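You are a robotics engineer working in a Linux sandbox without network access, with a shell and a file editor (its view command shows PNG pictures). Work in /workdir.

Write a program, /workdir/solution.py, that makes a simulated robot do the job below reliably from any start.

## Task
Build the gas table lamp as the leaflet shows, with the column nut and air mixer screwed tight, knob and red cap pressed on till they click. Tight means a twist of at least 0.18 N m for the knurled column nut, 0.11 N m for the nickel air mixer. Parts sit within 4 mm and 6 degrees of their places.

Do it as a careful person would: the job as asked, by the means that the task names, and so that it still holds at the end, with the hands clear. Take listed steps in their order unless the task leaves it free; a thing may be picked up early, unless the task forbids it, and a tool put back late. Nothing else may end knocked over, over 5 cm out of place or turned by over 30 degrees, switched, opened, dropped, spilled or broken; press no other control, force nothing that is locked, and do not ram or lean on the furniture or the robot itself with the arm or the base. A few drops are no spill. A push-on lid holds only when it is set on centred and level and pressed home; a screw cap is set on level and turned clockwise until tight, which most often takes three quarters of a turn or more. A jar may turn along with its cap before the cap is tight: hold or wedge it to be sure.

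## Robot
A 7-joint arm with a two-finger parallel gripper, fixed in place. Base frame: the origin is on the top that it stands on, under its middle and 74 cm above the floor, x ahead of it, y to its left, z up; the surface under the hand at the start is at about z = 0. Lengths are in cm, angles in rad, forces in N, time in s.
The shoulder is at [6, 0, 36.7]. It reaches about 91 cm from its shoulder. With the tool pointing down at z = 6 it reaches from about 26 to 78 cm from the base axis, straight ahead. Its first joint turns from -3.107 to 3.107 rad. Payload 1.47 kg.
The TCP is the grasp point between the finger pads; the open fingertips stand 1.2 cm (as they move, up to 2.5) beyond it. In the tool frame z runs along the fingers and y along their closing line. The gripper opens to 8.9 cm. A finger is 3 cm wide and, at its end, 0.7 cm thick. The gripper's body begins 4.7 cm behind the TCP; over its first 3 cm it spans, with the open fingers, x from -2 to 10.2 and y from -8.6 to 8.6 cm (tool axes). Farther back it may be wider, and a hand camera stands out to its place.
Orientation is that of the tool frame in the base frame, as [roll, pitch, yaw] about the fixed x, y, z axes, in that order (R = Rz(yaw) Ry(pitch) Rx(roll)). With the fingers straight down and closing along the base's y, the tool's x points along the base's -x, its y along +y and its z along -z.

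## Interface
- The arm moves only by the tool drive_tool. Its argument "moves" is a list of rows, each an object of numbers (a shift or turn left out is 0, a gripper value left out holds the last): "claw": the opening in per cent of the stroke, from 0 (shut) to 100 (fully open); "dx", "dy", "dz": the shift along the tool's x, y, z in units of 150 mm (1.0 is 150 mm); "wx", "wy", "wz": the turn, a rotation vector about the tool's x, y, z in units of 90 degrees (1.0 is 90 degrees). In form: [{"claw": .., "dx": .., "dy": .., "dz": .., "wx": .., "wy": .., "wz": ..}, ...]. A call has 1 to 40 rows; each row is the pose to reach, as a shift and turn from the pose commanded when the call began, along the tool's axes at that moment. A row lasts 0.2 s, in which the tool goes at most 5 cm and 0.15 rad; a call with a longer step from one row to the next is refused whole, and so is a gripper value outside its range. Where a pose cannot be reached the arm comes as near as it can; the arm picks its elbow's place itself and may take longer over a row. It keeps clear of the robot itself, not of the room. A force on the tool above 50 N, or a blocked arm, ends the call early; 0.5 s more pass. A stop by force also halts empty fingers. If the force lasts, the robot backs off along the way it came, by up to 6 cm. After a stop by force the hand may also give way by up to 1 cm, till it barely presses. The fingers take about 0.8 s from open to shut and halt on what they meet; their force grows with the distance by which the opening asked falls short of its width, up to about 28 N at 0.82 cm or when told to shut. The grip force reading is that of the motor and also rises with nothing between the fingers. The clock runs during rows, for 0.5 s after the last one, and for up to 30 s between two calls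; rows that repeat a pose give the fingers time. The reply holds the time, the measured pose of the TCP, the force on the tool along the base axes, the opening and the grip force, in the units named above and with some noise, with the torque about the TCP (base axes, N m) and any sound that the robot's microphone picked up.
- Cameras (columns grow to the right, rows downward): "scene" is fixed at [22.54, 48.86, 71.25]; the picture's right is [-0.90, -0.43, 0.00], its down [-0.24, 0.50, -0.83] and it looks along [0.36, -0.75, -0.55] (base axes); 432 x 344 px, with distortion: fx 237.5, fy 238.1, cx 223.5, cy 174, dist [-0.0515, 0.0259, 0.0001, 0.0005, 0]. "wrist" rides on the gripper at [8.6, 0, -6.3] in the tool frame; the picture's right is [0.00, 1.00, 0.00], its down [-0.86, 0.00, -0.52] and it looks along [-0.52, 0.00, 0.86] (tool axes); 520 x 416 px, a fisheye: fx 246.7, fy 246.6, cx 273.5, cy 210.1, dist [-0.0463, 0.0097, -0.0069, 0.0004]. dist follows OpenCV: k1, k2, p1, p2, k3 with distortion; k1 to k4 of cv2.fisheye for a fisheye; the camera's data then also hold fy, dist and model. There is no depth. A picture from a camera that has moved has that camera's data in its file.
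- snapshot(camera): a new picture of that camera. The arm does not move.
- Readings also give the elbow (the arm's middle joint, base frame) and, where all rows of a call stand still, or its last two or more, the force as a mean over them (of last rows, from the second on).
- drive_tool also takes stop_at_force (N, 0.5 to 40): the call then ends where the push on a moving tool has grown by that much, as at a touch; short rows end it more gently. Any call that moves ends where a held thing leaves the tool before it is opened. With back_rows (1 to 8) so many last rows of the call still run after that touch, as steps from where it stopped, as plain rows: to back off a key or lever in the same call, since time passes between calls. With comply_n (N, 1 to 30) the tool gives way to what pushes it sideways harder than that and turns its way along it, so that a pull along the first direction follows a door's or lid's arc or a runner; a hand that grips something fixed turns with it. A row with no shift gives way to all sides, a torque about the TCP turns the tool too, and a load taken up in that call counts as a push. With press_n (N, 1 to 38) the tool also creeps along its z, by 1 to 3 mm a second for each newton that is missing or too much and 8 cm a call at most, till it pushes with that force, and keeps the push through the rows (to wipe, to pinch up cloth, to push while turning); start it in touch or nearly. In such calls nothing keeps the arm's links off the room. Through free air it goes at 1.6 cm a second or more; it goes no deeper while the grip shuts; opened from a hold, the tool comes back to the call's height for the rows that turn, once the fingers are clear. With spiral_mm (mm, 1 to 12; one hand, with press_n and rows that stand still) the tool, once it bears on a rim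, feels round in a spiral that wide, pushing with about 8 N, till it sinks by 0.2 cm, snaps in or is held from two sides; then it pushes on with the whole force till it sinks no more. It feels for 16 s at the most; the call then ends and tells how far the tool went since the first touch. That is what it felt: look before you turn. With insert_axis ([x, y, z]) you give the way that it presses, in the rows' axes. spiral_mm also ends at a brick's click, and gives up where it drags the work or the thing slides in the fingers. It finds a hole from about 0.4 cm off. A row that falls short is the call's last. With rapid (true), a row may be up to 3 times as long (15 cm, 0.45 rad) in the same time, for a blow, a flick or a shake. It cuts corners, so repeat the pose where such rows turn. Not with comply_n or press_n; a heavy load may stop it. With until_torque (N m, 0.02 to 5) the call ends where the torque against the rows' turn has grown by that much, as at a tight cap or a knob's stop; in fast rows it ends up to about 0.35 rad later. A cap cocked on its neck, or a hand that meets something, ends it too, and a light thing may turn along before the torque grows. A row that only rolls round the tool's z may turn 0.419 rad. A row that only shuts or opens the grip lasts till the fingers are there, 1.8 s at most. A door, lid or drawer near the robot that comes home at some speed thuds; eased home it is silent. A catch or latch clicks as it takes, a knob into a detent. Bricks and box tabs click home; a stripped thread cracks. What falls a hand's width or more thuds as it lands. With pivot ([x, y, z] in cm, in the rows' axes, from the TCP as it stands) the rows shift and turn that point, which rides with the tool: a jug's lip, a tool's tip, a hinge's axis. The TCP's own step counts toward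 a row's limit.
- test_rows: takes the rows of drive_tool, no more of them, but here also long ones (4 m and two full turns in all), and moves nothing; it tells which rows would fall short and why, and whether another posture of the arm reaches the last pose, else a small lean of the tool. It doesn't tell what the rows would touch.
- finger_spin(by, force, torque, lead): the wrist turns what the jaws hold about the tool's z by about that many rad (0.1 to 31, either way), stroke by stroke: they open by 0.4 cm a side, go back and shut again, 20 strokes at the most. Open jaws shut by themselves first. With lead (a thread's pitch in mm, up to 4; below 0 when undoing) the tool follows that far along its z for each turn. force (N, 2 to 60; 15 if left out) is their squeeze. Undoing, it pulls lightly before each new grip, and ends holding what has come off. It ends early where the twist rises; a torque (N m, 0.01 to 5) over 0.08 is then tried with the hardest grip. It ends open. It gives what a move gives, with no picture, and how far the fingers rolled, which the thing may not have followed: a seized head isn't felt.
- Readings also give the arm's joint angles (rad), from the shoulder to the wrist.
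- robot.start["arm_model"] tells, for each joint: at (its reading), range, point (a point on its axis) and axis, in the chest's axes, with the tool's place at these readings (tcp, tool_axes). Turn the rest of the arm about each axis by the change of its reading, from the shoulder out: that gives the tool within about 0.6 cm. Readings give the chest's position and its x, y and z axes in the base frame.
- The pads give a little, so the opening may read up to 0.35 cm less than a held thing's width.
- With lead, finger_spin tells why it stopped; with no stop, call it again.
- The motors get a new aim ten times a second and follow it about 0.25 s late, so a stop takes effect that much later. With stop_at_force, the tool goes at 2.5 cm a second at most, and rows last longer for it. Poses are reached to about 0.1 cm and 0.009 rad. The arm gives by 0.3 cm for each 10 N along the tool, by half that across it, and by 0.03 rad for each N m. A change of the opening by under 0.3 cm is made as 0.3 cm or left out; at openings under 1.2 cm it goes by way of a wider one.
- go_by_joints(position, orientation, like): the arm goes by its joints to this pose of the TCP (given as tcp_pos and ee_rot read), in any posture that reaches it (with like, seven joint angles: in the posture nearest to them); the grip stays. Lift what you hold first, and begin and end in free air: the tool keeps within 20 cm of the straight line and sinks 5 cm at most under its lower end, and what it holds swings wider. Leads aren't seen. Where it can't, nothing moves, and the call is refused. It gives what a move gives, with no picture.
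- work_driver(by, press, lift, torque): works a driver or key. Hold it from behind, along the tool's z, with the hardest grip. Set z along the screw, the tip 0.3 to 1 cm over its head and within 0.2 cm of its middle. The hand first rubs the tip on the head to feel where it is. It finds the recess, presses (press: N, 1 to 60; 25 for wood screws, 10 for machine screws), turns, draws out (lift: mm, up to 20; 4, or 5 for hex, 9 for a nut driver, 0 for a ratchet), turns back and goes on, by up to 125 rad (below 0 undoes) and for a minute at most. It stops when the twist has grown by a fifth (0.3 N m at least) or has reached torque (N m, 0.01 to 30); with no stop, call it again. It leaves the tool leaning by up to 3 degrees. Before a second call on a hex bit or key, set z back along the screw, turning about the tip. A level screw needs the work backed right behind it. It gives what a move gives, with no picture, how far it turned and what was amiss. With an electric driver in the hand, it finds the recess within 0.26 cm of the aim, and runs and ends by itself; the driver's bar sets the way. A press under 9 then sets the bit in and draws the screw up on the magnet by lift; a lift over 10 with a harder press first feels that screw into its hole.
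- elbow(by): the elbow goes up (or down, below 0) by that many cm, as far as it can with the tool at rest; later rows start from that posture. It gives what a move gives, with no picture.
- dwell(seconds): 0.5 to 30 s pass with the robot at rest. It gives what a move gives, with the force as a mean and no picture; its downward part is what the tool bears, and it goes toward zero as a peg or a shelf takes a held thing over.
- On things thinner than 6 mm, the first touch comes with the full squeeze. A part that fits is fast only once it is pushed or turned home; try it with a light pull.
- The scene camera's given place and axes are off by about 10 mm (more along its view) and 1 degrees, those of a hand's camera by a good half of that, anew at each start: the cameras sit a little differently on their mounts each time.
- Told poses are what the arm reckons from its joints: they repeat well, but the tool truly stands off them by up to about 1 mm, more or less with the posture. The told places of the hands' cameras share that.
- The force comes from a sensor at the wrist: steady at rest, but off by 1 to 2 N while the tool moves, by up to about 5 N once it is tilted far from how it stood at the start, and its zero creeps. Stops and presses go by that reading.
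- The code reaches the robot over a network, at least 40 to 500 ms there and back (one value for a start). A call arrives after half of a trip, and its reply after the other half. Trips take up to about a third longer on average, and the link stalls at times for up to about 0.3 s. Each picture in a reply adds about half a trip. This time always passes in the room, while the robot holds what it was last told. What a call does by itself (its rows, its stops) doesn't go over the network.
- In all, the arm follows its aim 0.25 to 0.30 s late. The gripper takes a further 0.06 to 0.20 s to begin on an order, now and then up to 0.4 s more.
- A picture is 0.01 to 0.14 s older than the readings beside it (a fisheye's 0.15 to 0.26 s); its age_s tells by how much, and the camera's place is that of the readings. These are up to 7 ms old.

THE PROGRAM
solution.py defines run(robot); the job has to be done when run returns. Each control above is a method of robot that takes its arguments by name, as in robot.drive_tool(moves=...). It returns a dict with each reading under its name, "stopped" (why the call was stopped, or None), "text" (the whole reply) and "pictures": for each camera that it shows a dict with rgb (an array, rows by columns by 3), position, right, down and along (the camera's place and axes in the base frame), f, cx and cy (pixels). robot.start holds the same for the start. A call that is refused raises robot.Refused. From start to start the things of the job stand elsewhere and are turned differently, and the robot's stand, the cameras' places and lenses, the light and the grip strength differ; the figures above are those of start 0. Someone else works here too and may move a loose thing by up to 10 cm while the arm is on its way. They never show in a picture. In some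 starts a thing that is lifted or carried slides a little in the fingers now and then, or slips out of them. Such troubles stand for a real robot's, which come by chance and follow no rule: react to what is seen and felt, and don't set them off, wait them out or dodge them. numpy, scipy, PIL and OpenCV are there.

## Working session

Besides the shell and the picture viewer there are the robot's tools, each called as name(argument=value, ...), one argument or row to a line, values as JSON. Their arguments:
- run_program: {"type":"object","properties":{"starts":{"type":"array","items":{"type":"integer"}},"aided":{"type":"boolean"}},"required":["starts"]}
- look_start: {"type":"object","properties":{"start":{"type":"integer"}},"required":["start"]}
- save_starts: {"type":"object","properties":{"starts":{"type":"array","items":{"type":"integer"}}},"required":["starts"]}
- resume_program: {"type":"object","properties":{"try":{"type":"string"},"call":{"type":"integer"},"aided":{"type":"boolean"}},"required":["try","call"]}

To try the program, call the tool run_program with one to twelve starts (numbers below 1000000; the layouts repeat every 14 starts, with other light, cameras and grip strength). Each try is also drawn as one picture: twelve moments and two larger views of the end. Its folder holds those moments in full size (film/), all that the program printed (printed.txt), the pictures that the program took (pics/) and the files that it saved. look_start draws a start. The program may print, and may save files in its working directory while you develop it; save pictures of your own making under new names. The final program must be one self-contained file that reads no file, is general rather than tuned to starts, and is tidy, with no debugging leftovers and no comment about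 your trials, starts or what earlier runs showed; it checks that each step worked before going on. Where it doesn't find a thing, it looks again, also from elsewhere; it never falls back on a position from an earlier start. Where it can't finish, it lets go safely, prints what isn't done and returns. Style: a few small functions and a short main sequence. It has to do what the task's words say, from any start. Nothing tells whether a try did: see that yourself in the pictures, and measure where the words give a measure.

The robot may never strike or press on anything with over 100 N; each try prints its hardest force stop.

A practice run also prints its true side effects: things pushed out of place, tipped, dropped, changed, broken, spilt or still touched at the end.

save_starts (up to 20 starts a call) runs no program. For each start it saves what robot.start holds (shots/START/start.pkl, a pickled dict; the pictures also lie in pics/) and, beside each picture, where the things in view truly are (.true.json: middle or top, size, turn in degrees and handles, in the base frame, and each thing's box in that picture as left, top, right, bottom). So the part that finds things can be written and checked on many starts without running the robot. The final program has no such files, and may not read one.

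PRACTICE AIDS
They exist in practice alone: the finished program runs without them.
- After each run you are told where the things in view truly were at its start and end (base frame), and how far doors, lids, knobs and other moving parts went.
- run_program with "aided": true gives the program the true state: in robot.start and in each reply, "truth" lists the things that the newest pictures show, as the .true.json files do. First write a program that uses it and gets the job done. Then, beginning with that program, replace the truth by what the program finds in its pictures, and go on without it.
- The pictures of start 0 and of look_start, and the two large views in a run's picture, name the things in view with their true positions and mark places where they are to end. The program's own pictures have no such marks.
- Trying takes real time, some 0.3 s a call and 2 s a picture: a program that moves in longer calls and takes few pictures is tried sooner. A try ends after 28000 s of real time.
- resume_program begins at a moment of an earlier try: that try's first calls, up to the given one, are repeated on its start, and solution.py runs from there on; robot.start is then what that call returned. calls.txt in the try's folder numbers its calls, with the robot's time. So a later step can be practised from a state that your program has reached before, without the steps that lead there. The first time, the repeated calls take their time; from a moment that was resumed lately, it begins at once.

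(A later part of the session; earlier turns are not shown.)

```bash
cd /workdir && cat job.py arm.py
```

```text
# ---------------------------------------------------------------- looking over the bench

class Bench:
    """Where the things stand, and which of them make up the lamp so far."""

    def __init__(self):
        self.places, self.trays, self.lamp = {}, [], {"foot", "rod", *FITTINGS}

    def top(self, names, least=11):
        return max([least] + [self.places[name][2] + height(name) for name in names])

    def near(self, place, distance):
        return [name for name, other in self.places.items() if np.hypot(*(other - place)[:2]) < distance]

    def loose(self, place, distance):
        return [name for name in self.near(place, distance) if name in STEPS and name not in self.lamp]

    def stack(self, name):
        return [other for other in self.near(self.places[name], 1.5) if other in self.lamp]

    def obstacles(self, but):
        """Points on the other things, on the ground under what overhangs, and on the surroundings."""
        points = [place + skin(PROFILES[name]) - depth * UP for name, place in self.places.items()
                  if name not in (but, HOLDERS.get(but)) for depth in np.arange(0, place[2] + 1, 4)]
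        used = [place[:2] + rims([(radius(name) + 1.5, 0)])[:, :2] for name, place in self.places.items()]
        return np.vstack([surroundings(np.vstack([*self.trays, *used])), *points])

    def pieces(self, names):
        """Cross-sections of pieces of the lamp, with heights counted from the table."""
        return [PROFILES[name] + [0, self.places[name][2]] for name in names]


def travel(arm, bench, tcp, bearing, lean):
    """Go up, across above everything, and carefully down."""
    level = max(bench.top(bench.places) + 2 - min(-3, (arm.axes @ arm.grip)[2]), tcp[2])
    if arm.aim[2] < level - 0.5:
        arm.glide(np.r_[arm.aim[:2], level])
    arm.unwind()
    arm.glide(np.r_[tcp[:2], level], bearing, lean, rest=2)
    if tcp[2] < level:
        arm.unwind()
        arm.glide(tcp, bearing, lean, rest=1, stop_at_force=10)


def withdraw(arm, bench):
    """Go slowly straight up till the fingers and their load are above what stands between them."""
    lowest = min(arm.tcp[2] - 2.5, arm.base()[2])
    arm.glide(arm.aim + (bench.top(bench.near(arm.tcp, 4), lowest) + 2 - lowest) * UP, step=1.0, rest=2)


def look_round(arm, bench, spot, turns=(-100, 0, 100), lean=0):
    """Pictures of a spot from several sides."""
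    views = []
    for bearing in azimuth(spot) + np.array(turns):
        level = max(22, bench.top(bench.places) + 2 + max(3, arm.grip[2]))
        travel(arm, bench, np.r_[spot[:2], level] + 5 * hand_axes(bearing, 0)[:, 0], bearing, lean)
        views.append(arm.look())
    return views


def look_down(arm, bench, place, bearing, lean, aside=0):
    """A picture from straight over place or beside it, with the hand and its load above all that stands near."""
    axes = hand_axes(bearing, lean)
    tcp = within_reach(place - axes @ (arm.mount[:3] + [0, aside, 0]), axes)
    tcp[2] = bench.top(bench.near(tcp, 17)) + 2 - min(-3, (axes @ arm.grip)[2])
    travel(arm, bench, tcp, bearing, lean)
    return arm.look()


def hover(arm, tcp, bearing, lean):
    if arm.aim[2] > tcp[2] + 1:
        arm.glide(np.r_[tcp[:2], arm.aim[2]])
    arm.glide(tcp, bearing, lean, rest=1, stop_at_force=10)
    return arm.look()


def look_for_trays(arm):
    views = []
    for bearing in azimuth(arm.tcp) + np.array([0, 35, -35, 70, -70]):
        arm.glide(SHOULDER + 41 * hand_axes(bearing, 0)[:, 0], bearing, 10, rest=2)
        views.append(arm.look())
        trays = sorted(find_trays(views), key=lambda tray: np.linalg.norm(tray.mean(0)))
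        if len(trays) == 2 and len(views) > 1:
            return trays, views
    raise Trouble("the two trays are not to be seen")


def place_fittings(views, bench, foot):
    """Note that the lamp stands at foot, and find which way its valve and nipple point."""
    stacks = {name: bench.stack(name) for name in ("foot", *FITTINGS)}
    shapes = {name: Shape(bench.pieces(stacks[name])) for name in FITTINGS}
    tries = [{name: fit(views, shapes[name], foot + out * np.array([np.cos(turn), np.sin(turn), 0]), 0.3 * FLAT, (0.1,))
              for name, out in FITTINGS.items()} for turn in around(72)]
    best = max(tries, key=lambda fits: sum(score for _, score in fits.values()))
    for name, (place, _) in {"foot": (foot, 1), **best}.items():
        bench.places.update({piece: place + bench.places[piece] * UP for piece in stacks[name]})


def survey(arm, bench):
    """Find the trays, calibrate the camera and recognise the parts."""
    bench.trays, views = look_for_trays(arm)
    for turns in ((110, 0, -110), (-150, -55, 55)):
        views += look_round(arm, bench, bench.trays[0].mean(0), turns)
        views += look_round(arm, bench, np.mean(bench.trays, (0, 1)), (-130, -45, 45, 130), 15)
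        views += look_round(arm, bench, bench.trays[1].mean(0), turns)
        arm.mount = calibrate(views)
        for view in views:
            view.set_mount(arm.mount, fingers(view.gap))
        spots = spots_within(np.vstack(bench.trays), 10 if bench.places else 1)
        found = best_set([one for name in LOOKS for one in sightings(views, name, spots, STANDS, {})])
        bench.places = {one.name: one.place for one in found}
        note(arm.mount, len(bench.places), sorted((round(float(f.merit), 2), f.name) for f in found)[:3])  #DEBUG
        if len(bench.places) == len(LOOKS):
            foot = bench.places["foot"]
            bench.places.update({name: foot + [out, 0, 0] for name, out in FITTINGS.items()}, rod=foot)
            bench.places.update({holder: bench.places[name] for name, holder in HOLDERS.items()})
            return place_fittings(nearest(views, foot, 6), bench, foot)
        views = []
    raise Trouble("not found: " + ", ".join(set(LOOKS) - set(bench.places)))


def is_there(views, name, place, share=0.55):
    score = fit(views, standing(name), place, 0.4 * FLAT, (0.1,))[1]
    THERE.append(f"{name} {score / LOOKS[name][0]:.2f}")  #DEBUG
    return score > share * LOOKS[name][0]


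def find_parts(arm, bench, spot, missed=None):
    """Look round a spot for a missed part and for those that no longer stand where they did; gives the sightings."""
    views, found = look_round(arm, bench, spot), []
    lost = {name: bench.places[name] for name in bench.loose(spot, 28) if not is_there(views, name, bench.places[name])}
    lost.update({missed: spot} if missed else {})
    known = {name: place for name, place in bench.places.items() if name not in lost and place[2] < 5}
    spots = np.vstack([spots_within(np.vstack(bench.trays), 7) * [1, 1, on_felt] for on_felt in (0, 1)])
    for name, place in lost.items():
        near = spots[np.hypot(*(spots - place).T[:2]) < 17]
        found += sightings(views, name, near, STANDS, known)
        found += sightings(views, name, near, ways_to_lie(name), known) if name == missed else []
    found = best_set(found)
    note("search", lost, [(f.name, f.place, round(float(f.merit), 2), f.heading, int(f.tilt)) for f in found])  #DEBUG
    bench.places.update({one.name: one.place for one in found})
    return found


def find_lamp(arm, bench):
    """Look at the lamp from several sides and note where it stands now; gives the pictures."""
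    views, shape = look_round(arm, bench, bench.places["foot"]), Shape(bench.pieces(bench.stack("foot")))
    spots = spots_within([bench.places["foot"][:2]], 14) * [1, 1, 0]
    foot, score = max((fit(views, shape, spot, 2.5 * FLAT, (0.3, 0.08, 0.02)) for spot in spots), key=lambda found: found[1])
    note("lamp", bench.places["foot"], foot, score)  #DEBUG
    if score < 0.2:
        raise Trouble("the lamp is not to be seen")
    place_fittings(views, bench, foot)
    return views


def over_seat(views, bench, name):
    """How high over its seat the part shows on the lamp, a cocked one counting as high; None if it does not show there."""
    step, sideways = STEPS[name], 0.2 * views[0].axes[:, 1]
    shape = Shape([PROFILES[name] + [0, step.seat]], bench.pieces(set(bench.stack(step.onto)) - {name}))
    middle = (step.entry - step.seat) / 2 * UP
    place, score = fit(views, shape, bench.places[step.onto] * [1, 1, 0] + middle, [middle + 0.3 * UP, sideways], (0.1, 0.03))
    note("over seat", place[2], score / LOOKS[name][0], 0, [(t['foot_top_z'], t['tilt']) for t in true({"truth": SHOTS[-1][7]})])  #DEBUG
    if radius(name) > 2 or place[2] > 0.25:
        for tilt in Rotation.from_rotvec(rims([(0.17, 0)])).as_matrix():
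            swing = step.seat * (UP - tilt @ UP)
            tilted, better = fit(views, shape, place + swing + 0.3 * UP, [0.7 * UP, sideways], (0.1, 0.03), tilt)
            if better > max(1.27 * score, 0.6 * LOOKS[name][0]):
                note("cocked", tilted[2] - swing[2], better / score)  #DEBUG
                return max(tilted[2] - swing[2], 0.4)
    return place[2] if score > 0.5 * LOOKS[name][0] else None


def follow_slide(arm, name, view):
    """Note how far the held part has slid down in the fingers."""
    shape, sideways, half = Shape([PROFILES[name]]), 0.1 * arm.axes[:, 1], min(2.4, height(name) - STEPS[name].floor) / 2
    place, score = fit([view], shape, arm.base() - half * UP, [half * UP, sideways], (0.05, 0.015))
    if score > fit([view], shape, arm.base(), [0.1 * UP, sideways, 3 * np.cross(UP, sideways)], (0.05, 0.015))[1] + 0.1:
        note("slide", arm.base()[2] - place[2], score)  #DEBUG
        arm.grip = (place - arm.tcp) @ arm.axes * [1, 0, 1]


# ---------------------------------------------------------------- the job

def stand_up(arm, bench, fallen):
    """Take a fallen part across its axis and set it down on a free spot of the trays, as nearly upright as the hand leans."""
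    name, obstacles = fallen.name, bench.obstacles(fallen.name)
    low = (0.15 - STEPS[name].floor) * UP  # brings the fingertips down to the ground
    grips = [(fallen.heading + 90 - 90 * way, lean, np.clip(lean + way * fallen.tilt, -28, 60)) for way in (1, -1) for lean in LEANS]
    merit, bearing, lean, after = max((room(name, fallen.place + low, *grip[:2], obstacles) + abs(grip[2] - grip[1]) / 90, *grip)
                                      for grip in grips)
    if merit < -1:
        raise Trouble("it has fallen where the hand cannot take it")
    spot = max((spot for tray in bench.trays for spot in spots_within(tray, -4)),
               key=lambda spot: room(name, spot + low, azimuth(spot), after, obstacles)
               + np.log(np.hypot(*(obstacles - spot).T[:2]).min()))
    note("stand up", bearing - azimuth(fallen.place), lean, after, merit, spot)  #DEBUG
    arm.opening = min(2 * radius(name) + 1.4, OPEN)
    travel(arm, bench, fallen.place + low - hand_axes(bearing, lean) @ hold(name, lean), bearing, lean)
    arm.jaws(0)
    arm.grip, tcp = (height(name) + 2.5) * UP, spot + low - hand_axes(azimuth(spot), after) @ hold(name, after)
    arm.glide(arm.aim + 4 * UP, step=0.6)
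    travel(arm, bench, tcp + (max(height(name) / 2, radius(name)) + 2) * UP, azimuth(spot), after)
    arm.go(tcp, step=0.1, stop_at_force=3)
    arm.jaws(min(2 * radius(name) + 1.4, OPEN))
    bench.places[name] = spot
    withdraw(arm, bench)


def search(arm, bench, name):
    """Find a part again, round its last place and then all over the bench."""
    for spot in (bench.places[name], *(np.r_[tray.mean(0), FELT] for tray in bench.trays), bench.places["foot"]):
        for one in find_parts(arm, bench, spot, name):
            if one.name == name:
                return one
    raise Trouble("it is not to be found")


def recover(arm, bench, name):
    """Find a part again, and stand it up if it has fallen over."""
    for _ in range(4):
        found = search(arm, bench, name)
        if not found.tilt:
            return
        print(f"{name}: it has fallen over")
        stand_up(arm, bench, found)
    raise Trouble("it does not stay upright")


def approach(arm, bench, name):
    """Bring the open hand over a part, following it if it was moved; gives the grip's bearing and lean."""
    doubted = None
    for attempt in range(5):
        place = bench.places[name]
        bearing, lean = choose_grip(name, place, bench.obstacles(name), GRIPS)
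        arm.opening, asides = OPEN, (9, -9, 0) if attempt or name in DARK else (0,)
        THERE.clear()  #DEBUG
        views = [look_down(arm, bench, place, bearing, lean, aside) for aside in asides]
        if place[2] <= FELT and not any(is_there([view], name, place) for view in views):
            recover(arm, bench, name)
            continue
        neighbours = [key for key in bench.loose(place, 15) if views[-1].shows(bench.places[key])]
        if not attempt and not all(is_there(views, key, bench.places[key], 0.3) for key in neighbours):
            note("there", *THERE)  #DEBUG
            find_parts(arm, bench, place)
            continue
        arm.opening = STEPS[name].width + 1.2
        rise = (height(name) - STEPS[name].floor + 2.5) * UP
        views.append(hover(arm, place + rise - hand_axes(bearing, lean) @ hold(name, lean), bearing, lean))
        if is_there(views[-1:], name, place, 0.4) or place is doubted:
            bench.places[name] = fit(views, standing(name), place, FLAT, (0.1, 0.03, 0.015))[0]
            note("there", *THERE)  #DEBUG
            return bearing, lean
        note("doubt", *THERE)  #DEBUG
        doubted = place
    raise Trouble("it is not to be found")


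def pick(arm, bench, name):
    """Take the part from where it stands."""
    TAG[0] = name + ":pick"  #DEBUG
    bearing, lean = approach(arm, bench, name)
    place = bench.places[name]
    tcp = place - hand_axes(bearing, lean) @ hold(name, lean)
    arm.glide(tcp + 0.5 * UP, bearing, lean, step=0.4, stop_at_force=6)
    arm.go(tcp, bearing, lean, step=0.15, rest=1, stop_at_force=4)
    arm.jaws(0)
    note("gap", arm.gap, "grip", (place - arm.tcp) @ arm.axes)  #DEBUG
    if abs(arm.gap - STEPS[name].width) > 0.5:
        raise Trouble("the fingers missed it")
    arm.grip, arm.width, arm.upright = (place - arm.tcp) @ arm.axes * [1, 0, 1], STEPS[name].width, lean
    TAG[0] = name + ":gripped"  #DEBUG
    arm.glide(arm.aim + 4 * UP, step=0.6)
    if place[0] - radius(name) < PLATE[0] + 1 and abs(place[1]) - radius(name) < PLATE[1] + 1:
        arm.glide(arm.aim + [PLATE[0] + 1 + radius(name) - place[0], 0, 0], step=1.0)


def line_up(arm, bench, name):
    """Bring the held part over the piece that it goes onto, and find that piece's axis."""
    TAG[0] = name + ":put"  #DEBUG
    step = STEPS[name]
    axis, stack = bench.places[step.onto] * [1, 1, 0], bench.stack(step.onto)
    turns = range(-50, 51, 10) if arm.upright < 22 else (-90, -70, 70, 90)  # a far lean must not line up with the forearm
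    bearing, lean = choose_grip(name, axis + step.rest * UP, bench.obstacles(name), [(turn, arm.upright) for turn in turns])
    above = axis + (max(piece[:, 1].max() for piece in bench.pieces(stack)) + 2) * UP
    views = [look_down(arm, bench, axis, bearing, lean), hover(arm, above - hand_axes(bearing, lean) @ arm.grip, bearing, lean)]
< truncated lines 289-309 >
....1]
        while heights[-1] > lowest + 0.05:
            heights.append(heights[-1] - (0.3 if step.rest + 0.6 < heights[-1] < step.entry - 0.4 else 0.1))
        poses = [(arm.aim + (z - start) * UP, arm.aim_axes) for z in heights]
        if arm.follow(poses, stop_at_force=force):
            break
        note("down", arm.base(), arm.force)  #DEBUG
        arm.glide(arm.tcp + 0.01 * arm.force * [1, 1, 0])
        halfway = step.rest + 1 < arm.base()[2] < step.inside - 0.5
        if name in PRESSED or not (halfway or step.rest + 0.12 < arm.base()[2] < start - 0.04):
            break
    return arm.base()[2]


def push(arm, goal, force):
    """Push straight down toward goal, ever harder, up to this force or a click."""
    for _ in range(16):
        if arm.force[2] > (min(force, 15) if arm.clicks else force) or arm.tcp[2] < goal[2]:
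            break
        centring = (goal - arm.tcp + GIVE * arm.force) * [1, 1, 0]  # a push also bends the arm sideways
        arm.go(arm.aim + centring - min(0.25, GIVE * (force + 4 - arm.force[2])) * UP, step=0.1)
        note("pressed", arm.tcp[2] - goal[2], arm.force[2], arm.clicks, (arm.tcp - goal)[:2], arm.force[:2])  #DEBUG


def plug_in(arm, name, axis):
    """Try a small part lightly at spots ever farther from the axis, as it would tip if dragged; then push it on."""
    step = STEPS[name]
    for count in range(16):
        aside = 0.075 * np.sqrt(count) * np.array([np.cos(2.4 * count), np.sin(2.4 * count), 0])
        arm.settle(axis + aside + (step.entry + 0.6) * UP)
        reached = lower(arm, name, force=3)
        if reached < step.inside:
            push(arm, arm.tcp + (step.rest - 0.3 - reached) * UP, 12)
            return arm.glide(arm.tcp)
        arm.grip = arm.grip - max(0, reached - step.entry - 0.05) * UP @ arm.axes
        arm.glide(arm.aim + 0.6 * UP)
    raise Trouble("it does not go in")


def slide_on(arm, name, axis):
    """Lower a part over the piece that it goes onto; where it catches on the rim, feel round."""
    step = STEPS[name]
    arm.settle(axis + (step.entry + 0.6) * UP)
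    if lower(arm, name) > step.inside:
        follow_slide(arm, name, arm.look())
    if arm.base()[2] > step.inside:
        arm.follow([(arm.aim, arm.aim_axes)] * 3, press_n=6, spiral_mm=4, insert_axis=(-arm.aim_axes[2]).tolist())
        felt_in = "held from two sides" in str(arm.stopped)
        if lower(arm, name) > step.inside and not felt_in:
            raise Trouble("it does not go in")


def put(arm, bench, name):
    """Set the held part on the lamp and open the fingers."""
    step, axis = STEPS[name], line_up(arm, bench, name)
    TAG[0] = name + ":lower"  #DEBUG
    arm.clicks = 0
    (plug_in if name in PRESSED else slide_on)(arm, name, axis)
    note("rest", arm.base() - axis - step.rest * UP)  #DEBUG
    arm.jaws(step.width + 1.0)
    bench.places[name] = axis + step.seat * UP
    bench.lamp.add(name)


def put_back(arm, bench, name):
    """Stand the held part where it was taken from."""
    place, choices = bench.places[name], [(turn, arm.upright) for turn, lean in GRIPS if lean == arm.upright]
    bearing, lean = choose_grip(name, place, bench.obstacles(name), choices)
    tcp = place - hand_axes(bearing, lean) @ arm.grip
    travel(arm, bench, tcp + (bench.top(bench.stack(name), place[2]) + 4 - place[2]) * UP, bearing, lean)
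    arm.go(tcp - 0.3 * UP, step=0.15, stop_at_force=4)
    arm.jaws(STEPS[name].width + 1.2)
    withdraw(arm, bench)


def screw(arm, bench, name):
    """Turn the part down its thread till it is tight; before each bout the hand is set true to the axis."""
    TAG[0] = name + ":screw"  #DEBUG
    step = STEPS[name]
    tcp = np.r_[bench.places[name][:2], step.rest + hold(name, 0)[2]]
    for _ in range(5):
        if np.linalg.norm(arm.tcp - tcp) > 0.25 or abs(arm.lean) > 1.5 or abs(arm.turn) > 60:
            withdraw(arm, bench)
            travel(arm, bench, tcp + 3 * UP, azimuth(tcp), 0)
            arm.settle(tcp)
        arm.read(arm.robot.finger_spin(by=30, force=15, torque=TORQUES[name], lead=1.0))
        tight = "torque asked" in str(arm.stopped)
        arm.jaws(step.width + 1.2)
        if tight:
            return
        tcp[2] = max(arm.tcp[2], step.seat + 0.25 + hold(name, 0)[2])
    raise Trouble("it does not get tight")


def press(arm, bench, name):
    """Push on the part with the shut fingertips, ever harder, till it has clicked home."""
    TAG[0] = name + ":press"  #DEBUG
    touch = np.r_[bench.places[name][:2], STEPS[name].rest + height(name) + fingertip(0)]
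    bearing, _ = choose_grip(name, touch - 3 * UP, bench.obstacles(name), [(turn, 0) for turn in range(-60, 61, 10)])
    withdraw(arm, bench)
    arm.opening = 0
    travel(arm, bench, touch + 2 * UP, bearing, 0)
    arm.settle(touch + 1.1 * UP)
    arm.go(touch - 0.9 * UP, step=0.1, stop_at_force=4)
    push(arm, touch - UP, 41)
    arm.go(touch + 1.1 * UP, step=0.3)
    if not arm.clicks:
        raise Trouble("it did not click")


def inspect(arm, bench, name):
    """See that the part sits on its seat."""
    TAG[0] = name + ":check"  #DEBUG
    withdraw(arm, bench)
    if abs(arm.lean) > 1.5 or not arm.opening:
        arm.opening = STEPS[name].width + 1.2
        arm.glide(arm.aim + UP, arm.bearing, 0, rest=3)
    high = over_seat([arm.look()], bench, name)
    if high is None or high > 0.35:
        high = over_seat(find_lamp(arm, bench), bench, name)
    if high is None or high > 0.35:
        raise Trouble("it does not sit on its seat")


def take_stock(arm, bench, name):
    """After a mishap: get clear, and see where the lamp stands and whether the part is held, on it or loose."""
    TAG[0] = name + ":stock"  #DEBUG
    if not arm.holds():
        if arm.width:
            bench.places[name] = np.r_[arm.base()[:2], FELT]
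        arm.jaws(max(arm.opening, STEPS[name].width + 1.2))
    withdraw(arm, bench)
    views = find_lamp(arm, bench) if name in bench.lamp or "foot" in bench.near(arm.tcp, 14) else None
    if arm.holds():
        return
    high = views and over_seat(views, bench, name)
    bench.lamp.discard(name)
    if high is None:
        return recover(arm, bench, name)
    bench.places[name] = np.r_[bench.places[STEPS[name].onto][:2], STEPS[name].seat + high]
    if high < 0.35 + 0.6 * (name in TORQUES or arm.clicks > 0):
        bench.lamp.add(name)


def install(arm, bench, name):
    """One step of the leaflet; after a mishap it goes on from how things stand."""
    for attempt in range(6):
        try:
            if attempt:
                take_stock(arm, bench, name)
            if attempt in (2, 4) and arm.holds():
                put_back(arm, bench, name)
            if name not in bench.lamp:
                if not arm.holds():
                    pick(arm, bench, name)
                put(arm, bench, name)
            if name in TORQUES:
                screw(arm, bench, name)
            if name in PRESSED:
                press(arm, bench, name)
            return inspect(arm, bench, name)
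        except Trouble as trouble:
            print(f"{name}: {trouble}")
            note("TROUBLE", trouble)  #DEBUG
    raise Trouble(f"the {name} could not be fitted")


def stand_clear(arm, bench, to_do):
    """Put back a part that is still held, and raise the open hand."""
    withdraw(arm, bench)
    if arm.holds():
        put_back(arm, bench, to_do[0])
    arm.glide(np.r_[arm.aim[:2], bench.top(bench.places) + 12])
    arm.jaws(OPEN)


def run(robot):
    robot = Counted(robot)  #DEBUG
    arm, bench, to_do = Arm(robot), Bench(), list(STEPS)
    try:
        survey(arm, bench)
        for name in STEPS:
            if name == UNTIL: break  #DEBUG
            install(arm, bench, name)
            to_do.remove(name)
    except (Trouble, robot.Refused) as trouble:
        print(f"Stopped: {trouble}. Not done: {', '.join(to_do)}.")
    finally: dump()  #DEBUG
    try:
        stand_clear(arm, bench, to_do)
    except (Trouble, robot.Refused) as trouble:
        print(f"The hand is not clear: {trouble}.")
    dump()  #DEBUG


# ---------------------------------------------------------------- the arm

class Trouble(Exception):
    """A step did not work."""


def hand_axes(bearing, lean):
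    """Tool axes with the camera's side toward bearing and the fingers leaning that way (degrees)."""
    return Rotation.from_euler("xyz", [180, -lean, bearing], degrees=True).as_matrix()


def wrap(degrees):
    return (degrees + 180) % 360 - 180


def azimuth(point):
    return np.degrees(np.arctan2(point[1] - SHOULDER[1], point[0] - SHOULDER[0]))


def spare_reach(tcp, axes):
    """How far the wrist stays within the arm's reach and off its column in this pose."""
    x, y, _ = (SHOULDER - tcp) @ axes
    wrist = tcp + axes @ [*7.6 * unit(np.array([x, y])), -24.7] - SHOULDER
    return min(64.7 - np.linalg.norm(wrist), np.hypot(*wrist[:2]) - np.interp(tcp[2], [7, 14, 24, 35], [15, 18.5, 18.5, 21]))


def within_reach(tcp, axes):
    outward = (tcp - SHOULDER) * [1, 1, 0]
    while spare_reach(tcp, axes) < 0:
        tcp = tcp + 0.05 * unit(outward) * np.sign(40 - np.linalg.norm(outward))
    return tcp


class Arm:
    """Moves in base coordinates; aim is the pose commanded, and turn the hand's bearing from straight outward.

    Of a held part, grip is its base in tool axes, width its width, and upright the lean at which it stands upright.
    """

    def __init__(self, robot):
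        self.robot, self.mount, self.opening, self.clicks = robot, MOUNT, OPEN, 0
        self.grip, self.width, self.upright = np.zeros(3), None, 0
        self.read(robot.start)

    def read(self, reply):
        self.stopped, self.gap, self.joints = reply.get("stopped"), reply["finger_gap"], reply["joint angles"]
        self.tcp, self.force = np.array(reply["tcp_pos"]), np.array(reply["wrist_force"])
        self.axes = Rotation.from_euler("xyz", reply["ee_rot"]).as_matrix()
        self.aim, self.aim_axes = self.tcp, self.axes
        self.bearing = np.degrees(np.arctan2(self.axes[0, 1], -self.axes[1, 1]))
        self.lean = np.degrees(np.arcsin(self.axes[2, 0]))
        roll = np.degrees(self.joints[6] + self.joints[4] * np.cos(self.joints[5]))
        self.turn = wrap(self.bearing - azimuth(self.tcp) + roll) - roll
        self.clicks += bool(re.search("heard:.*(snap|click)", reply["text"]))
        log(reply); held(self, reply)  #DEBUG

    def base(self):
        return self.tcp + self.axes @ self.grip

    def holds(self):
        return self.width is not None and abs(self.gap - self.width) < 0.6 and "left the tool" not in str(self.stopped)

    def follow(self, poses, **options):
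        """Drive through the poses, one a row; False if the arm was stopped on the way."""
        for first in range(0, len(poses), 40):
            start, rows = self.aim, []
            for tcp, axes in poses[first:first + 40]:
                turn = Rotation.from_matrix(self.aim_axes.T @ axes).as_rotvec() / (np.pi / 2)
                row = (100 * self.opening / OPEN, *(tcp - start) @ self.aim_axes / 15, *turn)
                rows.append(dict(zip(("claw", "dx", "dy", "dz", "wx", "wy", "wz"), map(float, row))))
            self.read(self.robot.drive_tool(moves=rows, **options))
            if self.width and not self.holds():
                raise Trouble("it slipped out of the fingers")
            if self.stopped and "stop_at_force" in options:
                way = unit(tcp - start)
                self.aim, self.aim_axes = start + way * (way @ (self.tcp - GIVE * self.force - start)), axes
            load = np.linalg.norm(self.force)
            if self.stopped or "press_n" in options or np.linalg.norm(self.tcp - tcp) > 0.8 + 2.5 * GIVE * load:
                return False
            trust = 0.2 * (load < 2)  # in free air the readings keep the reckoned aim from drifting
            self.aim = tcp + trust * (self.tcp - tcp)
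            self.aim_axes = axes @ (Rotation.from_matrix(axes.T @ self.axes) ** trust).as_matrix()
        return True

    def go(self, tcp, bearing=None, lean=None, step=4.0, rest=0, **options):
        """Move along a line, bent where it leaves the reach; the wrist turns within its range."""
        turn = lift = 0
        if bearing is not None:
            turn = wrap(bearing - azimuth(tcp)) - self.turn + wrap(azimuth(tcp) - azimuth(self.tcp))
            lift = lean - self.lean
        count = int(max(np.linalg.norm(tcp - self.aim) / step, np.hypot(turn, lift) / 7)) + 1
        poses = [(self.aim, self.aim_axes)]
        for left in 1 - np.arange(1, count + 1) / count:
            axes = self.aim_axes if bearing is None else hand_axes(bearing - left * turn, lean - left * lift)
            last, goal = poses[-1][0], within_reach(tcp + left * (self.aim - tcp), axes)
            poses += [(point, axes) for point in np.linspace(last, goal, int(np.linalg.norm(goal - last) / 4.5) + 2)[1:]]
        return self.follow(poses[1:] + poses[-1:] * rest, **options)

    def glide(self, *pose, **options):
        """A move that has to get through."""
        if not self.go(*pose, **options):
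            raise Trouble(f"the arm fell short ({self.stopped})")

    def settle(self, place):
        """Bring the held part's base, or the TCP, to place; the joints move in steps, so it may take several goes."""
        for _ in range(4):
            miss = place - self.base()
            if np.hypot(*miss[:2]) < 0.06 and abs(miss[2]) < 0.1:
                break
            self.glide(self.aim + miss * (1 if np.linalg.norm(miss) > 0.3 else 0.7), step=0.4, rest=1, stop_at_force=6)

    def jaws(self, opening):
        self.opening, self.grip, self.width = opening, np.zeros(3), None
        self.follow([(self.aim, self.aim_axes)])

    def unwind(self):
        """Go back to the plain posture where joints on one line have turned against each other."""
        q, near_column = self.joints, np.hypot(*(self.tcp - SHOULDER)[:2]) < 23
        if abs(q[2]) > (0.3 if near_column else 1.0) or abs(q[4]) > 1.8:
            self.go(self.aim + 6 * UP)
            like = np.array([np.radians(azimuth(self.tcp)), q[1] * np.cos(q[2]), 0, q[3], 0, q[5] * np.cos(q[4]),
                             -np.radians(wrap(self.turn))])
            angles = Rotation.from_matrix(self.axes).as_euler("xyz")
            with contextlib.suppress(self.robot.Refused):
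                self.read(self.robot.go_by_joints(position=self.tcp.tolist(), orientation=angles.tolist(), like=like.tolist()))
            note("unwound", q, self.joints)  #DEBUG

    def look(self):
        reply = self.robot.snapshot(camera="wrist")
        SHOTS.append((TAG[0], reply["pictures"]["wrist"], self.tcp, self.axes, self.gap, self.mount, self.grip, reply.get("truth")))  #DEBUG
        return View(reply["pictures"]["wrist"], self.tcp, self.axes, self.gap, self.mount, fingers(self.gap))
```

```bash
cd /workdir && sed -n 285,312p job.py; cat see.py find.py
```

```text
    turns = range(-50, 51, 10) if arm.upright < 22 else (-90, -70, 70, 90)  # a far lean must not line up with the forearm
    bearing, lean = choose_grip(name, axis + step.rest * UP, bench.obstacles(name), [(turn, arm.upright) for turn in turns])
    above = axis + (max(piece[:, 1].max() for piece in bench.pieces(stack)) + 2) * UP
    views = [look_down(arm, bench, axis, bearing, lean), hover(arm, above - hand_axes(bearing, lean) @ arm.grip, bearing, lean)]
    follow_slide(arm, name, views[-1])
    for view in views:
        view.hide(view.tcp + view.axes @ arm.grip + rims(PROFILES[name]) * [1.05, 1.05, 1] - 0.05 * UP)
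    axis, score = fit(views, Shape(bench.pieces(stack)), axis, 0.8 * FLAT)
    note("whole", axis, score, [round(float(fit([v], Shape(bench.pieces(stack)), axis, 0.1 * FLAT, (0.05,))[1]), 2) for v in views])  #DEBUG
    if score < 0.2:
        raise Trouble("the lamp is not where it stood")
    mate = Shape(bench.pieces([step.onto]), bench.pieces(set(stack) - {step.onto}))
    axis = fit(views, mate, axis, np.diag([0.12, 0.12, 0.3]), (0.06, 0.015))[0] * [1, 1, 0]
    note("mate", axis)  #DEBUG
    bench.places.update({piece: axis + bench.places[piece] * UP for piece in stack})
    return axis


def lower(arm, name, force=6):
    """Feel the held part straight down, slowly at the entry and near the end; gives the height that its base reaches."""
    step = STEPS[name]
    lowest = step.rest - 1.2 * (step.rest < step.seat + 1)
    for _ in range(6):
        start = arm.base()[2]
        heights = [start - 0.1]
        while heights[-1] > lowest + 0.05:
            heights.append(heights[-1] - (0.3 if step.rest + 0.6 < heights[-1] < step.entry - 0.4 else 0.1))
        poses = [(arm.aim + (z - start) * UP, arm.aim_axes) for z in heights]


# ---------------------------------------------------------------- contours in pictures

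def unit(v):
    return v / np.linalg.norm(v, axis=-1, keepdims=True)


def lattice(*axes):
    return np.stack(np.meshgrid(*axes, indexing="ij"), -1).reshape(-1, len(axes))


def around(count):
    return np.linspace(0, 2 * np.pi, count, endpoint=False)


def rims(profile):
    """Points on the circles that the corners of a half cross-section sweep."""
    return np.array([(r * np.cos(angle), r * np.sin(angle), z) for r, z in profile for angle in around(8 + int(6 * r))])


def skin(profile):
    """Points all over the outside of a turned piece."""
    edges = zip(profile, profile[1:-1])
    return rims(np.vstack([np.linspace(a, b, int(np.abs(b - a).max() / 0.6) + 1, endpoint=False) for a, b in edges] + [profile[-2]]))


def fingertip(gap):
    """How far the fingertips stand beyond the TCP at this opening; they swing on links."""
    return np.sqrt(5.5 ** 2 - (gap / 2 - 0.9) ** 2) - 3.0


def fingers(gap):
    """The pieces of the hand that its camera sees, each as corners in tool axes."""
    half, tip = gap / 2, fingertip(gap)
    boxes = [((-1.6, 1.6), (half - 0.08, half + 1.2), (tip + 0.1, tip - 4.2)),
             ((-2.0, 2.0), (half + 0.3, half + 3.0), (tip - 3.8, -4.7)),
             ((-2.0, 3.8), (0.0, 4.5), (-4.6, -6.0))]
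    return [lattice(*box) * [1, side, 1] for box in boxes for side in (1, -1)]


class View:
    """A wrist picture, its edges, and the pose of the hand that took it."""

    def __init__(self, picture, tcp, axes, gap, mount, hidden=()):
        self.lens, self.rgb = picture, picture["rgb"]
        self.tcp, self.axes, self.gap = tcp, axes, gap
        self.fine = edge_field(self.rgb) * 1000
        self.free = np.zeros(self.fine.shape[:2], np.uint8)
        cv2.circle(self.free, (int(2 * picture["cx"]), int(2 * picture["cy"])), int(2.06 * picture["f"]), 1, -1)
        self.set_mount(mount, hidden)

    def set_mount(self, mount, hidden):
        self.eye, self.frame = self.tcp + self.axes @ mount[:3], self.axes @ Rotation.from_rotvec(mount[3:]).as_matrix()
        self.hide(*(self.tcp + corners @ self.axes.T for corners in hidden))

    def hide(self, *bodies):
        """Leave out what these convex bodies (points) cover."""
        for points in bodies:
            cv2.fillConvexPoly(self.free, cv2.convexHull(np.int32(2 * np.column_stack(self.project(points)))), 0)
        self.fine = np.int16(np.dstack([self.fine[..., :2] * self.free[..., None], self.free * 1000.0]))
        self.coarse = cv2.GaussianBlur(self.fine, None, 2.2)

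    def project(self, points):
        x, y, z = np.moveaxis(np.float32(points - self.eye) @ np.float32(self.frame), -1, 0)
        radius = np.sqrt(x * x + y * y) + 1e-9
        angle = np.arctan2(radius, z)
        scale = angle * np.polyval(np.float32([*self.lens["dist"][::-1], 1]), np.minimum(angle, 1.3) ** 2) / radius
        return self.lens["cx"] + self.lens["f"] * x * scale, self.lens["cy"] + self.lens["fy"] * y * scale

    def shows(self, point):
        return cv2.remap(self.free, *2 * np.array(self.project(point[None, None])), cv2.INTER_NEAREST).all()

    def support(self, points, tangents, shifts, coarse):
        """For each shift of a contour: the edge strength along it, and how many of its points show."""
        du, dv = np.subtract(self.project(points + 0.05 * tangents), self.project(points))
        twice = 2 * np.arctan2(du, -dv)
        u, v = self.project(points + shifts[:, None])
        found = cv2.remap(self.coarse if coarse else self.fine, 2 * u + 0.5, 2 * v + 0.5, cv2.INTER_LINEAR)
        return np.array([found[..., 0] @ np.cos(twice) + found[..., 1] @ np.sin(twice), found[..., 2].sum(1)]) / 1000


def edge_field(rgb):
    """Edge strength (0 to 1) times cos and sin of twice the edge's direction, at double size."""
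    image = cv2.resize(np.sqrt(rgb.astype(np.float32) + 20), None, fx=2, fy=2, interpolation=cv2.INTER_CUBIC)
    grey = image.mean(2, keepdims=True)
    image = cv2.GaussianBlur(grey + 1.5 * (image - grey), None, 1.2)
    gx, gy = cv2.Scharr(image, -1, 1, 0), cv2.Scharr(image, -1, 0, 1)
    xx, yy, xy = (gx * gx).sum(2), (gy * gy).sum(2), (gx * gy).sum(2)
    size = np.sqrt(xx + yy) + 1e-6
    peak = cv2.GaussianBlur(cv2.dilate(size, np.ones((7, 7))), None, 1.5)
    return np.dstack([xx - yy, 2 * xy]) / (size * (peak + 3 * np.median(size)))[..., None]


class Shape:
    """Turned pieces on one axis, given as half cross-sections; those in `among` only hide them."""

    def __init__(self, profiles, among=()):
        self.profiles, self.size = profiles, np.ptp(np.vstack(profiles), axis=0).max()
        solid = np.zeros((1400, 350), np.uint8)
        for profile in (*profiles, *among):
            cv2.fillPoly(solid, [np.int32(np.round(profile * 50))], 1)
        self.solid = cv2.erode(solid, None)

    def contour(self, eye, spacing):
        """Points and tangents of the rims and outlines that show from eye."""
        rows = []
        for profile in self.profiles:
            steps = np.diff(profile, axis=0)
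            bends = np.abs(np.diff(np.unwrap(np.arctan2(steps[:, 1], steps[:, 0]))))
            for r, z in profile[:-1][np.r_[True, bends > 0.7]]:
                rows += [(r, z, angle, 0, 0, 1) for angle in around(int(2 * np.pi * r / spacing))]
            for (r, z), (dr, dz) in zip(profile, steps):
                graze = (r + dr * (eye[2] - z) / dz) / (np.hypot(*eye[:2]) + 1e-6) if dz > 0 else 1
                count = int(np.hypot(dr, dz) / spacing + 0.7) if abs(graze) < 1 else 0
                rows += [(r + dr * t, z + dz * t, side * np.arccos(graze), dr, dz, 0)
                         for t in (np.arange(count) + 0.5) / max(count, 1) for side in (1, -1)]
        r, z, angle, dr, dz, rim = np.array(rows).T
        cos, sin = np.cos(angle + np.arctan2(eye[1], eye[0])), np.sin(angle + np.arctan2(eye[1], eye[0]))
        points = np.column_stack([r * cos, r * sin, z])
        tangents = unit(np.column_stack([dr * cos - rim * sin, dr * sin + rim * cos, dz]))
        rays = np.float32(50 * (points[:, None] + unit(eye - points)[:, None] * np.linspace(0.35, 2.8, 32)[:, None] ** 2))
        shown = ~cv2.remap(self.solid, np.hypot(rays[..., 0], rays[..., 1]), rays[..., 2].copy(), 0).any(1)
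        return points[shown], tangents[shown]


def best_shift(traces, spans, step):
    """The shift, within the spans (vectors), that lays (view, points, tangents) best on the edges."""
    counts = [max(1, round(np.linalg.norm(span) / step)) for span in spans]
    shifts = lattice(*[np.linspace(-1, 1, 2 * n + 1) for n in counts]) @ np.array(spans)
    strength, shown = sum(view.support(points, tangents, shifts, step > 0.12) for view, points, tangents in traces)
    scores = strength / np.maximum(shown, 0.5 * sum(len(points) for _, points, _ in traces))
    return shifts[scores.argmax()], scores.max()


def fit(views, shape, place, spans, steps=(0.2, 0.06, 0.015), tilt=np.eye(3)):
    """Where near place the shape's base lies, and how well its contour matches there (0 to 1)."""
    spans = np.array(spans, float)
    for step in steps:
        spacing = (0.4 if step > 0.12 else 0.15) * np.sqrt(shape.size / 2)
        contours = [shape.contour((view.eye - place) @ tilt, spacing) for view in views]
        traces = [(view, place + p @ tilt.T, t @ tilt.T) for view, (p, t) in zip(views, contours)]
        shift, score = best_shift(traces, spans, step)
        place, spans = place + shift, unit(spans) * step
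    return place, score


# ---------------------------------------------------------------- finding things

# place is the point on the ground under the thing's middle; tilt is 0 for one that stands.
Sighting = collections.namedtuple("Sighting", "merit name place heading tilt")
STANDS = [(0, 0)]


def standing(name):
    return Shape([PROFILES[piece] for piece in (name, HOLDERS.get(name)) if piece])


def radius(name):
    return PROFILES[name][:, 0].max()


def height(name):
    return PROFILES[name][:, 1].max()


def nearest(views, place, count):
    return sorted(views, key=lambda view: (not view.shows(place), np.linalg.norm(view.eye - place)))[:count]


def likeness(views, name, place, score, tilt):
    """About 1 where both contour and colour are those of the named thing."""
    side = PROFILES[name][:PROFILES[name][:, 1].argmax() + 1]
    r, z = (np.interp(np.linspace(0, len(side) - 1, 12), np.arange(len(side)), column) for column in (side - [0.12, 0]).T)
    samples = []
    for view in views:
        angle = np.arctan2(*((view.eye - place) @ tilt)[1::-1]) + np.linspace(-1.2, 1.2, 9)[:, None]
        points = place + np.stack(np.broadcast_arrays(r * np.cos(angle), r * np.sin(angle), z), -1) @ tilt.T
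        samples.append(cv2.remap(view.rgb, *view.project(points), cv2.INTER_LINEAR).reshape(-1, 3))
    red, green, blue = np.log(np.vstack(samples) + 8.0).T
    misses = (np.column_stack([red - green, green - blue, green]) - LOOKS[name][1:]) * [0.8, 0.8, 0.2]
    return 1.6 * np.tanh(score / LOOKS[name][0]) - np.linalg.norm(misses, axis=1).mean() / 2 - np.linalg.norm(np.median(misses, 0))


def ways_to_lie(name):
    """Headings of its top, and tilts, in which a fallen part may rest: on a side of its hull or upside down."""
    hull = cv2.convexHull(np.float32(PROFILES[name]))[:, 0]
    tilts = [np.degrees(np.arctan2(dz, dr)) for dr, dz in hull - np.roll(hull, 1, 0) if dz > 0.5]
    return [*itertools.product(range(0, 360, 12), tilts), (0, 180)]


def sight(views, guess, span, step):
    """The best sighting near a guessed one."""
    tilt = Rotation.from_euler("yz", [guess.tilt, guess.heading], degrees=True).as_matrix()
    base = -np.r_[height(guess.name) / 2 * tilt[:2, 2], np.min(PROFILES[guess.name] @ tilt[2, ::2])]
    shape = Shape([PROFILES[guess.name]]) if guess.tilt else standing(guess.name)
    place, score = fit(views, shape, guess.place + base, span * FLAT, (step,), tilt)
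    return guess._replace(place=place - base, merit=likeness(views, guess.name, place, score, tilt) - 0.1 * (guess.tilt == 180))


def sightings(views, name, spots, ways, known):
    """The likeliest sightings of a thing within 2.5 cm of any of the spots, clear of the known things."""
    found = [Sighting(0, name, spot, *way) for spot in spots * [1, 1, name != "foot"] for way in ways]
    for span, step, count, keep in ((2.5, 0.3, 3, 10), (0.4, 0.08, 5, 6)):
        found = [sight(nearest(views, guess.place, count), guess, span, step) for guess in found]
        found = sorted((one for one in found if is_free(name, one.place, known)), key=lambda one: -one.merit)[:keep]
    return [one for one in found if one.merit > 0.45]


def clash(name, place, other, other_place):
    overlap = radius(name) + radius(other) - np.hypot(*(place - other_place)[:2])
    return name == other or other != HOLDERS.get(name) and overlap > 0.7 * (other in LOOKS)


def is_free(name, place, known):
    return not any(clash(name, place, *thing) for thing in known.items() if thing[0] != name)


def best_set(found):
    """The likeliest set of sightings that do not clash with each other."""
    if not found:
        return []
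    rows = np.eye(len(found))
    pairs = [rows[i] + rows[j] for (i, a), (j, b) in itertools.combinations(enumerate(found), 2)
             if clash(a.name, a.place, b.name, b.place)]
    chosen = milp([-one.merit for one in found], integrality=1, constraints=(np.vstack([rows, *pairs]), 0, 1)).x
    return list(itertools.compress(found, chosen > 0.5))


def find_trays(views):
    """Outlines of the blue felt trays in the views, as corner points."""
    xs, ys = np.arange(-40, 90, 0.5), np.arange(-100, 100, 0.5)
    ground = lattice(xs, ys, [FELT]).reshape(len(xs), len(ys), 3)
    blueness, shown = [], []
    for view in views:
        pixels = np.array(view.project(ground))
        rgb = np.log(cv2.remap(cv2.blur(view.rgb, (3, 3)), *pixels, cv2.INTER_LINEAR) + 3.0)
        blueness.append(rgb[..., 2] - rgb[..., 0])
        shown.append((cv2.remap(view.free, *2 * pixels, cv2.INTER_NEAREST) > 0) & (np.linalg.norm(ground - view.eye, axis=2) < 70))
    table = np.percentile(np.array(blueness)[np.array(shown)], 60)
    votes = np.sum(np.where(blueness > table + 0.22, 2, -1) * shown, 0)
    felt = cv2.morphologyEx(np.uint8(votes > 0), cv2.MORPH_OPEN, None)
    felt = cv2.morphologyEx(felt, cv2.MORPH_CLOSE, np.ones((7, 7)))
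    boxes = [cv2.minAreaRect(patch) for patch in cv2.findContours(felt, cv2.RETR_EXTERNAL, cv2.CHAIN_APPROX_SIMPLE)[0]]
    return [cv2.boxPoints(box)[:, ::-1] / 2 + [xs[0], ys[0]] for box in boxes if 40 < min(box[1]) and max(box[1]) < 76]


def spots_within(corners, margin):
    """A 5 cm grid over the convex outline of the corners, at the felt's height."""
    outline = cv2.convexHull(np.float32(corners))
    spots = lattice(np.arange(-40, 90, 5.0), np.arange(-100, 100, 5.0), [FELT])
    return spots[[cv2.pointPolygonTest(outline, spot[:2], True) > -margin for spot in spots]]
```

```bash
cd /workdir && cat dbg.py dev.py t_l2.py t_fp.py t_room.py; ls runs | tail -30
```

```text
import pickle, time, os  #DEBUG
np.set_printoptions(precision=2, suppress=True, linewidth=200)  #DEBUG
SHOTS, TAG, LOG, MERITS, CALLS, THERE = [], [""], [], [], [0], []  #DEBUG
def log(r): LOG.append(f"   {CALLS[0]} {TAG[0]} t={r['time']} {r['tcp_pos']} {r['ee_rot']} F={r['wrist_force']} M={r['moment']} J={[round(q,2) for q in r['joint angles']]} g={r['finger_gap']} {r['grip_force']} " + " | ".join(l for l in r['text'].split('\n') if l.split(':')[0] not in ('time','tcp_pos','ee_rot','wrist_force','moment','finger_gap','grip_force','joint angles','elbow','chest position','chest axes','mean force','stops so far') and not l.startswith('joints allow')))  #DEBUG
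def note(*a): LOG.append(f"* {CALLS[0]} {TAG[0]} " + " ".join(f"{x:.2f}" if isinstance(x, (float, np.floating)) else str(x) for x in a))  #DEBUG
def dump(): pickle.dump(SHOTS, open('shots.pkl', 'wb')); open('log.txt', 'w').write('\n'.join(LOG)+'\n')  #DEBUG
class Counted:  #DEBUG
    def __init__(s, r): s.r, s.start, s.Refused = r, r.start, r.Refused  #DEBUG
    def __getattr__(s, k): CALLS[0] += 1; return getattr(s.r, k)  #DEBUG
ROOM = {}  #DEBUG
def true(r): return [t for t in r.get("truth") or [] if TAG[0] and t['name'].endswith(TAG[0].split(':')[0].split()[-1])]  #DEBUG
def held(arm, r):  #DEBUG
    for t in true(r) if arm.width else []:  #DEBUG
        off = (t['centre'] - arm.base() - height(TAG[0].split(':')[0]) / 2 * UP) @ arm.axes  #DEBUG
        if np.linalg.norm(off) > 0.25 or t['tilt'] > 2: note("OFF", off, t['tilt'], t['centre'])  #DEBUG
for f in 'head dbg kit see calib find arm plan'.split(): exec(open('/workdir/'+f+'.py').read())
import json,sys,glob
from vis import grid
def truth(s):
    T={}
    for c in ('wrist','scene'):
        for t in json.load(open(f'shots/{s%14}/pics/000_{c}.true.json'))['things']: T[t['name']]=t
    out={n:np.array(t['centre'][:2]) for k,t in T.items() for n in PROFILES if k.endswith(n)}
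    a=np.radians(T['bronze spindle']['yaw']+90);R=np.array([[np.cos(a),-np.sin(a)],[np.sin(a),np.cos(a)]])
    out['air mixer']=out['spindle']+R@[7,0];out['knob']=out['column nut']+R@[0,-6.6];out['red cap']=out['burner head']+R@[0,-6.6];out.setdefault('mixing tube',out['mantle']+R@[7,0])
    a=np.radians(T['table lamp foot']['yaw']);d=np.array([np.cos(a),np.sin(a)]);out['foot']=out['foot']-1.4*d;out['valve']=out['foot']+6.2*d;out['nipple']=out['foot']-5.2*d
    return {n:np.r_[p,0 if n in('foot','valve','nipple') else .9] for n,p in out.items()}
def mkview(x,mount=None): return View(*x[1:5],x[5] if mount is None else mount,fingers(x[4]))
def crop(view,target,fov,n=240,pts=(),gamma=.7):
    a=unit(target-view.eye);r=unit(np.cross(view.frame[:,1],a));d=np.cross(a,r)
    g=np.linspace(-.5,.5,n)*fov
    P=target+g[None,:,None]*r+g[:,None,None]*d
    im=cv2.remap(view.rgb[...,::-1],*view.project(P),cv2.INTER_LANCZOS4);im=np.uint8(255*(im/255)**gamma)
    for Q,col in zip(pts,[(0,0,255),(0,255,0),(255,255,0)]):
        q=Q-view.eye;q=q/(q@a)[:,None]*np.linalg.norm(target-view.eye)
        for u,v in zip((q@r/fov+.5)*(n-1),(q@d/fov+.5)*(n-1)): cv2.circle(im,(int(u*16),int(v*16)),10,col,-1,cv2.LINE_AA,4)
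    return im
def label(im,t): cv2.putText(im,t,(3,12),0,.42,(0,255,255),1);return im
def picview(run,k,mount=MOUNT,gap=8.88):
    j=json.load(open(f'runs/{run}/pics/{k}_wrist.json')); j['rgb']=cv2.imread(f'runs/{run}/pics/{k}_wrist.png')[...,::-1].copy()
    F=np.column_stack([j['right'],j['down'],j['along']]); A=F@Rotation.from_rotvec(MOUNT[3:]).as_matrix().T
    return View(j,np.array(j['position'])-A@MOUNT[:3],A,gap,mount,fingers(gap))
def picmount(run):
    return calibrate([picview(run,f.split('/')[-1][:3]) for f in sorted(glob.glob(f'runs/{run}/pics/*wrist.json'))[1:13]])
exec(open('dev.py').read())
ims=[]
for run,s,n,ks,g,ts in (('038_start89',89,'mixing tube',('366','368','370'),[21.5,-39.8,0],[64,80,90,101,110]),('029_start68',68,'column nut',('304','306','308'),[23.4,-64.3,.9],[124,129,134])):
    m=picmount(run); vs=[picview(run,k,m,2.6 if s==89 else 8.88) for k in ks]
    F=sorted([sight(vs,Sighting(0,n,np.array(g),h,t),.6,.08) for h in range(0,360,5) for t in ts],key=lambda f:-f.merit)
    print(*[f'{f.merit:.2f} {f.place} {f.heading} {f.tilt};' for f in F[:4]]); f=F[0]
    tilt = Rotation.from_euler("yz", [f.tilt, f.heading], degrees=True).as_matrix()
    base = f.place-np.r_[height(n) / 2 * tilt[:2, 2], np.min(PROFILES[n] @ tilt[2, ::2])]; sh=Shape([PROFILES[n]])
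    print([round(fit([v],sh,base,.05*FLAT,(.05,),tilt)[1],2) for v in vs],[round(likeness([v],n,base,0,tilt),2) for v in vs])
    ims+=[crop(v,f.place+UP,7,220,[base+sh.contour((v.eye-base)@tilt,.25)[0]@tilt.T]) for v in vs]
cv2.imwrite('/tmp/a.png',np.hstack(ims))
exec(open('dev.py').read()); exec(open('find.py').read().replace('merit > 0.45','merit > 0'))
import random
s=int(sys.argv[1]); random.seed(s)
S=[x for x in pickle.load(open(f'runs/037_start{s}/shots.pkl','rb'))]; m=S[-1][5]; S=[x for x in S if x[0]==''][-10:]
T=truth(s)
for n in list(STEPS)[s%2::2]:
    if radius(n)>4: continue
    vs=[mkview(x,m) for x in (S[-3:] if T[n][1]<-40 else S[:3])]
    known={k:p for k,p in T.items() if k!=n}; known.update({h:T[k] for k,h in HOLDERS.items()})
    sp=spots_within([T[n][:2]],18); sp=np.vstack([sp,sp*[1,1,0]]); t=time.time()
    a=sightings(vs,n,sp,STANDS,known); b=sightings(vs,n,np.array([T[n]]),ways_to_lie(n),known)
    PROFILES['x']=PROFILES[n]; c=sightings(vs,n,sp,ways_to_lie(n),{**known,'x':T[n]})
    print(n,len(ways_to_lie(n)),round(time.time()-t),f'true {a[0].merit:.2f}',*[f'{k} {f[0].merit:.2f} {f[0].tilt:.0f}' for k,f in (('self',b),('else',c)) if f],c[0].place.round() if c and c[0].merit>.25 else '',flush=True)
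exec(open('dev.py').read()); exec(open('job.py').read())
rng=np.random.default_rng(0)
def mkbench(s,name):
    T=truth(s); b=Bench(); b.places=dict(T); b.places['rod']=T['foot']
    for k,h in HOLDERS.items(): b.places[h]=T[k]
    def tray(c,ex,hx,hy):
        ey=np.array([-ex[1],ex[0]]); return np.array([c+i*hx*ex+j*hy*ey for i,j in((1,1),(1,-1),(-1,-1),(-1,1))])
    b.trays=[tray((T['spindle']+T['mixing tube'])[:2]/2,unit((T['air mixer']-T['spindle'])[:2]),13.2,12.8),
             tray(T['gallery'][:2]+unit((T['shade crown']-T['foot cover'])[:2])@[[0,1],[-1,0]]*8.8,unit((T['shade crown']-T['foot cover'])[:2]),15,13)]
    for k in STEPS:
        if k==name: break
        b.places[k]=b.places[STEPS[k].onto]*[1,1,0]+STEPS[k].seat*UP; b.lamp.add(k)
    return b
def cases(name,count):
    while count:
        b=mkbench(rng.integers(14),name); a=rng.uniform(0,7); p=b.places[name]+rng.uniform(3,10)*np.array([np.cos(a),np.sin(a),0])
        if max(cv2.pointPolygonTest(np.float32(t),p[:2],True) for t in b.trays)<radius(name): continue
        if min(np.hypot(*(q-p)[:2])-radius(k)-radius(name) for k,q in b.places.items() if k!=name)<.8: continue
        b.places[name]=p; count-=1; yield b
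if __name__=='__main__':
  for name in STEPS:
    if name in HOLDERS or name=='shade carrier': continue
    R=[]
    for b in cases(name,40):
        try: choose_grip(name,b.places[name],b.obstacles(name),GRIPS); R.append(float(LOG[-1].split()[-1]))
        except Trouble: R.append(-9)
    print(name,np.sort(R)[:8])
031_start65
032_start63
032_start70
033_start70
034_start63
035_start70
036_start70
037_start61
037_start65
037_start68
037_start74
037_start79
038_start80
038_start81
038_start82
038_start83
038_start84
038_start85
038_start86
038_start87
038_start88
038_start89
038_start90
038_start93
039_start89
040_start85
041_start1
041_start12
041_start4
041_start9
```

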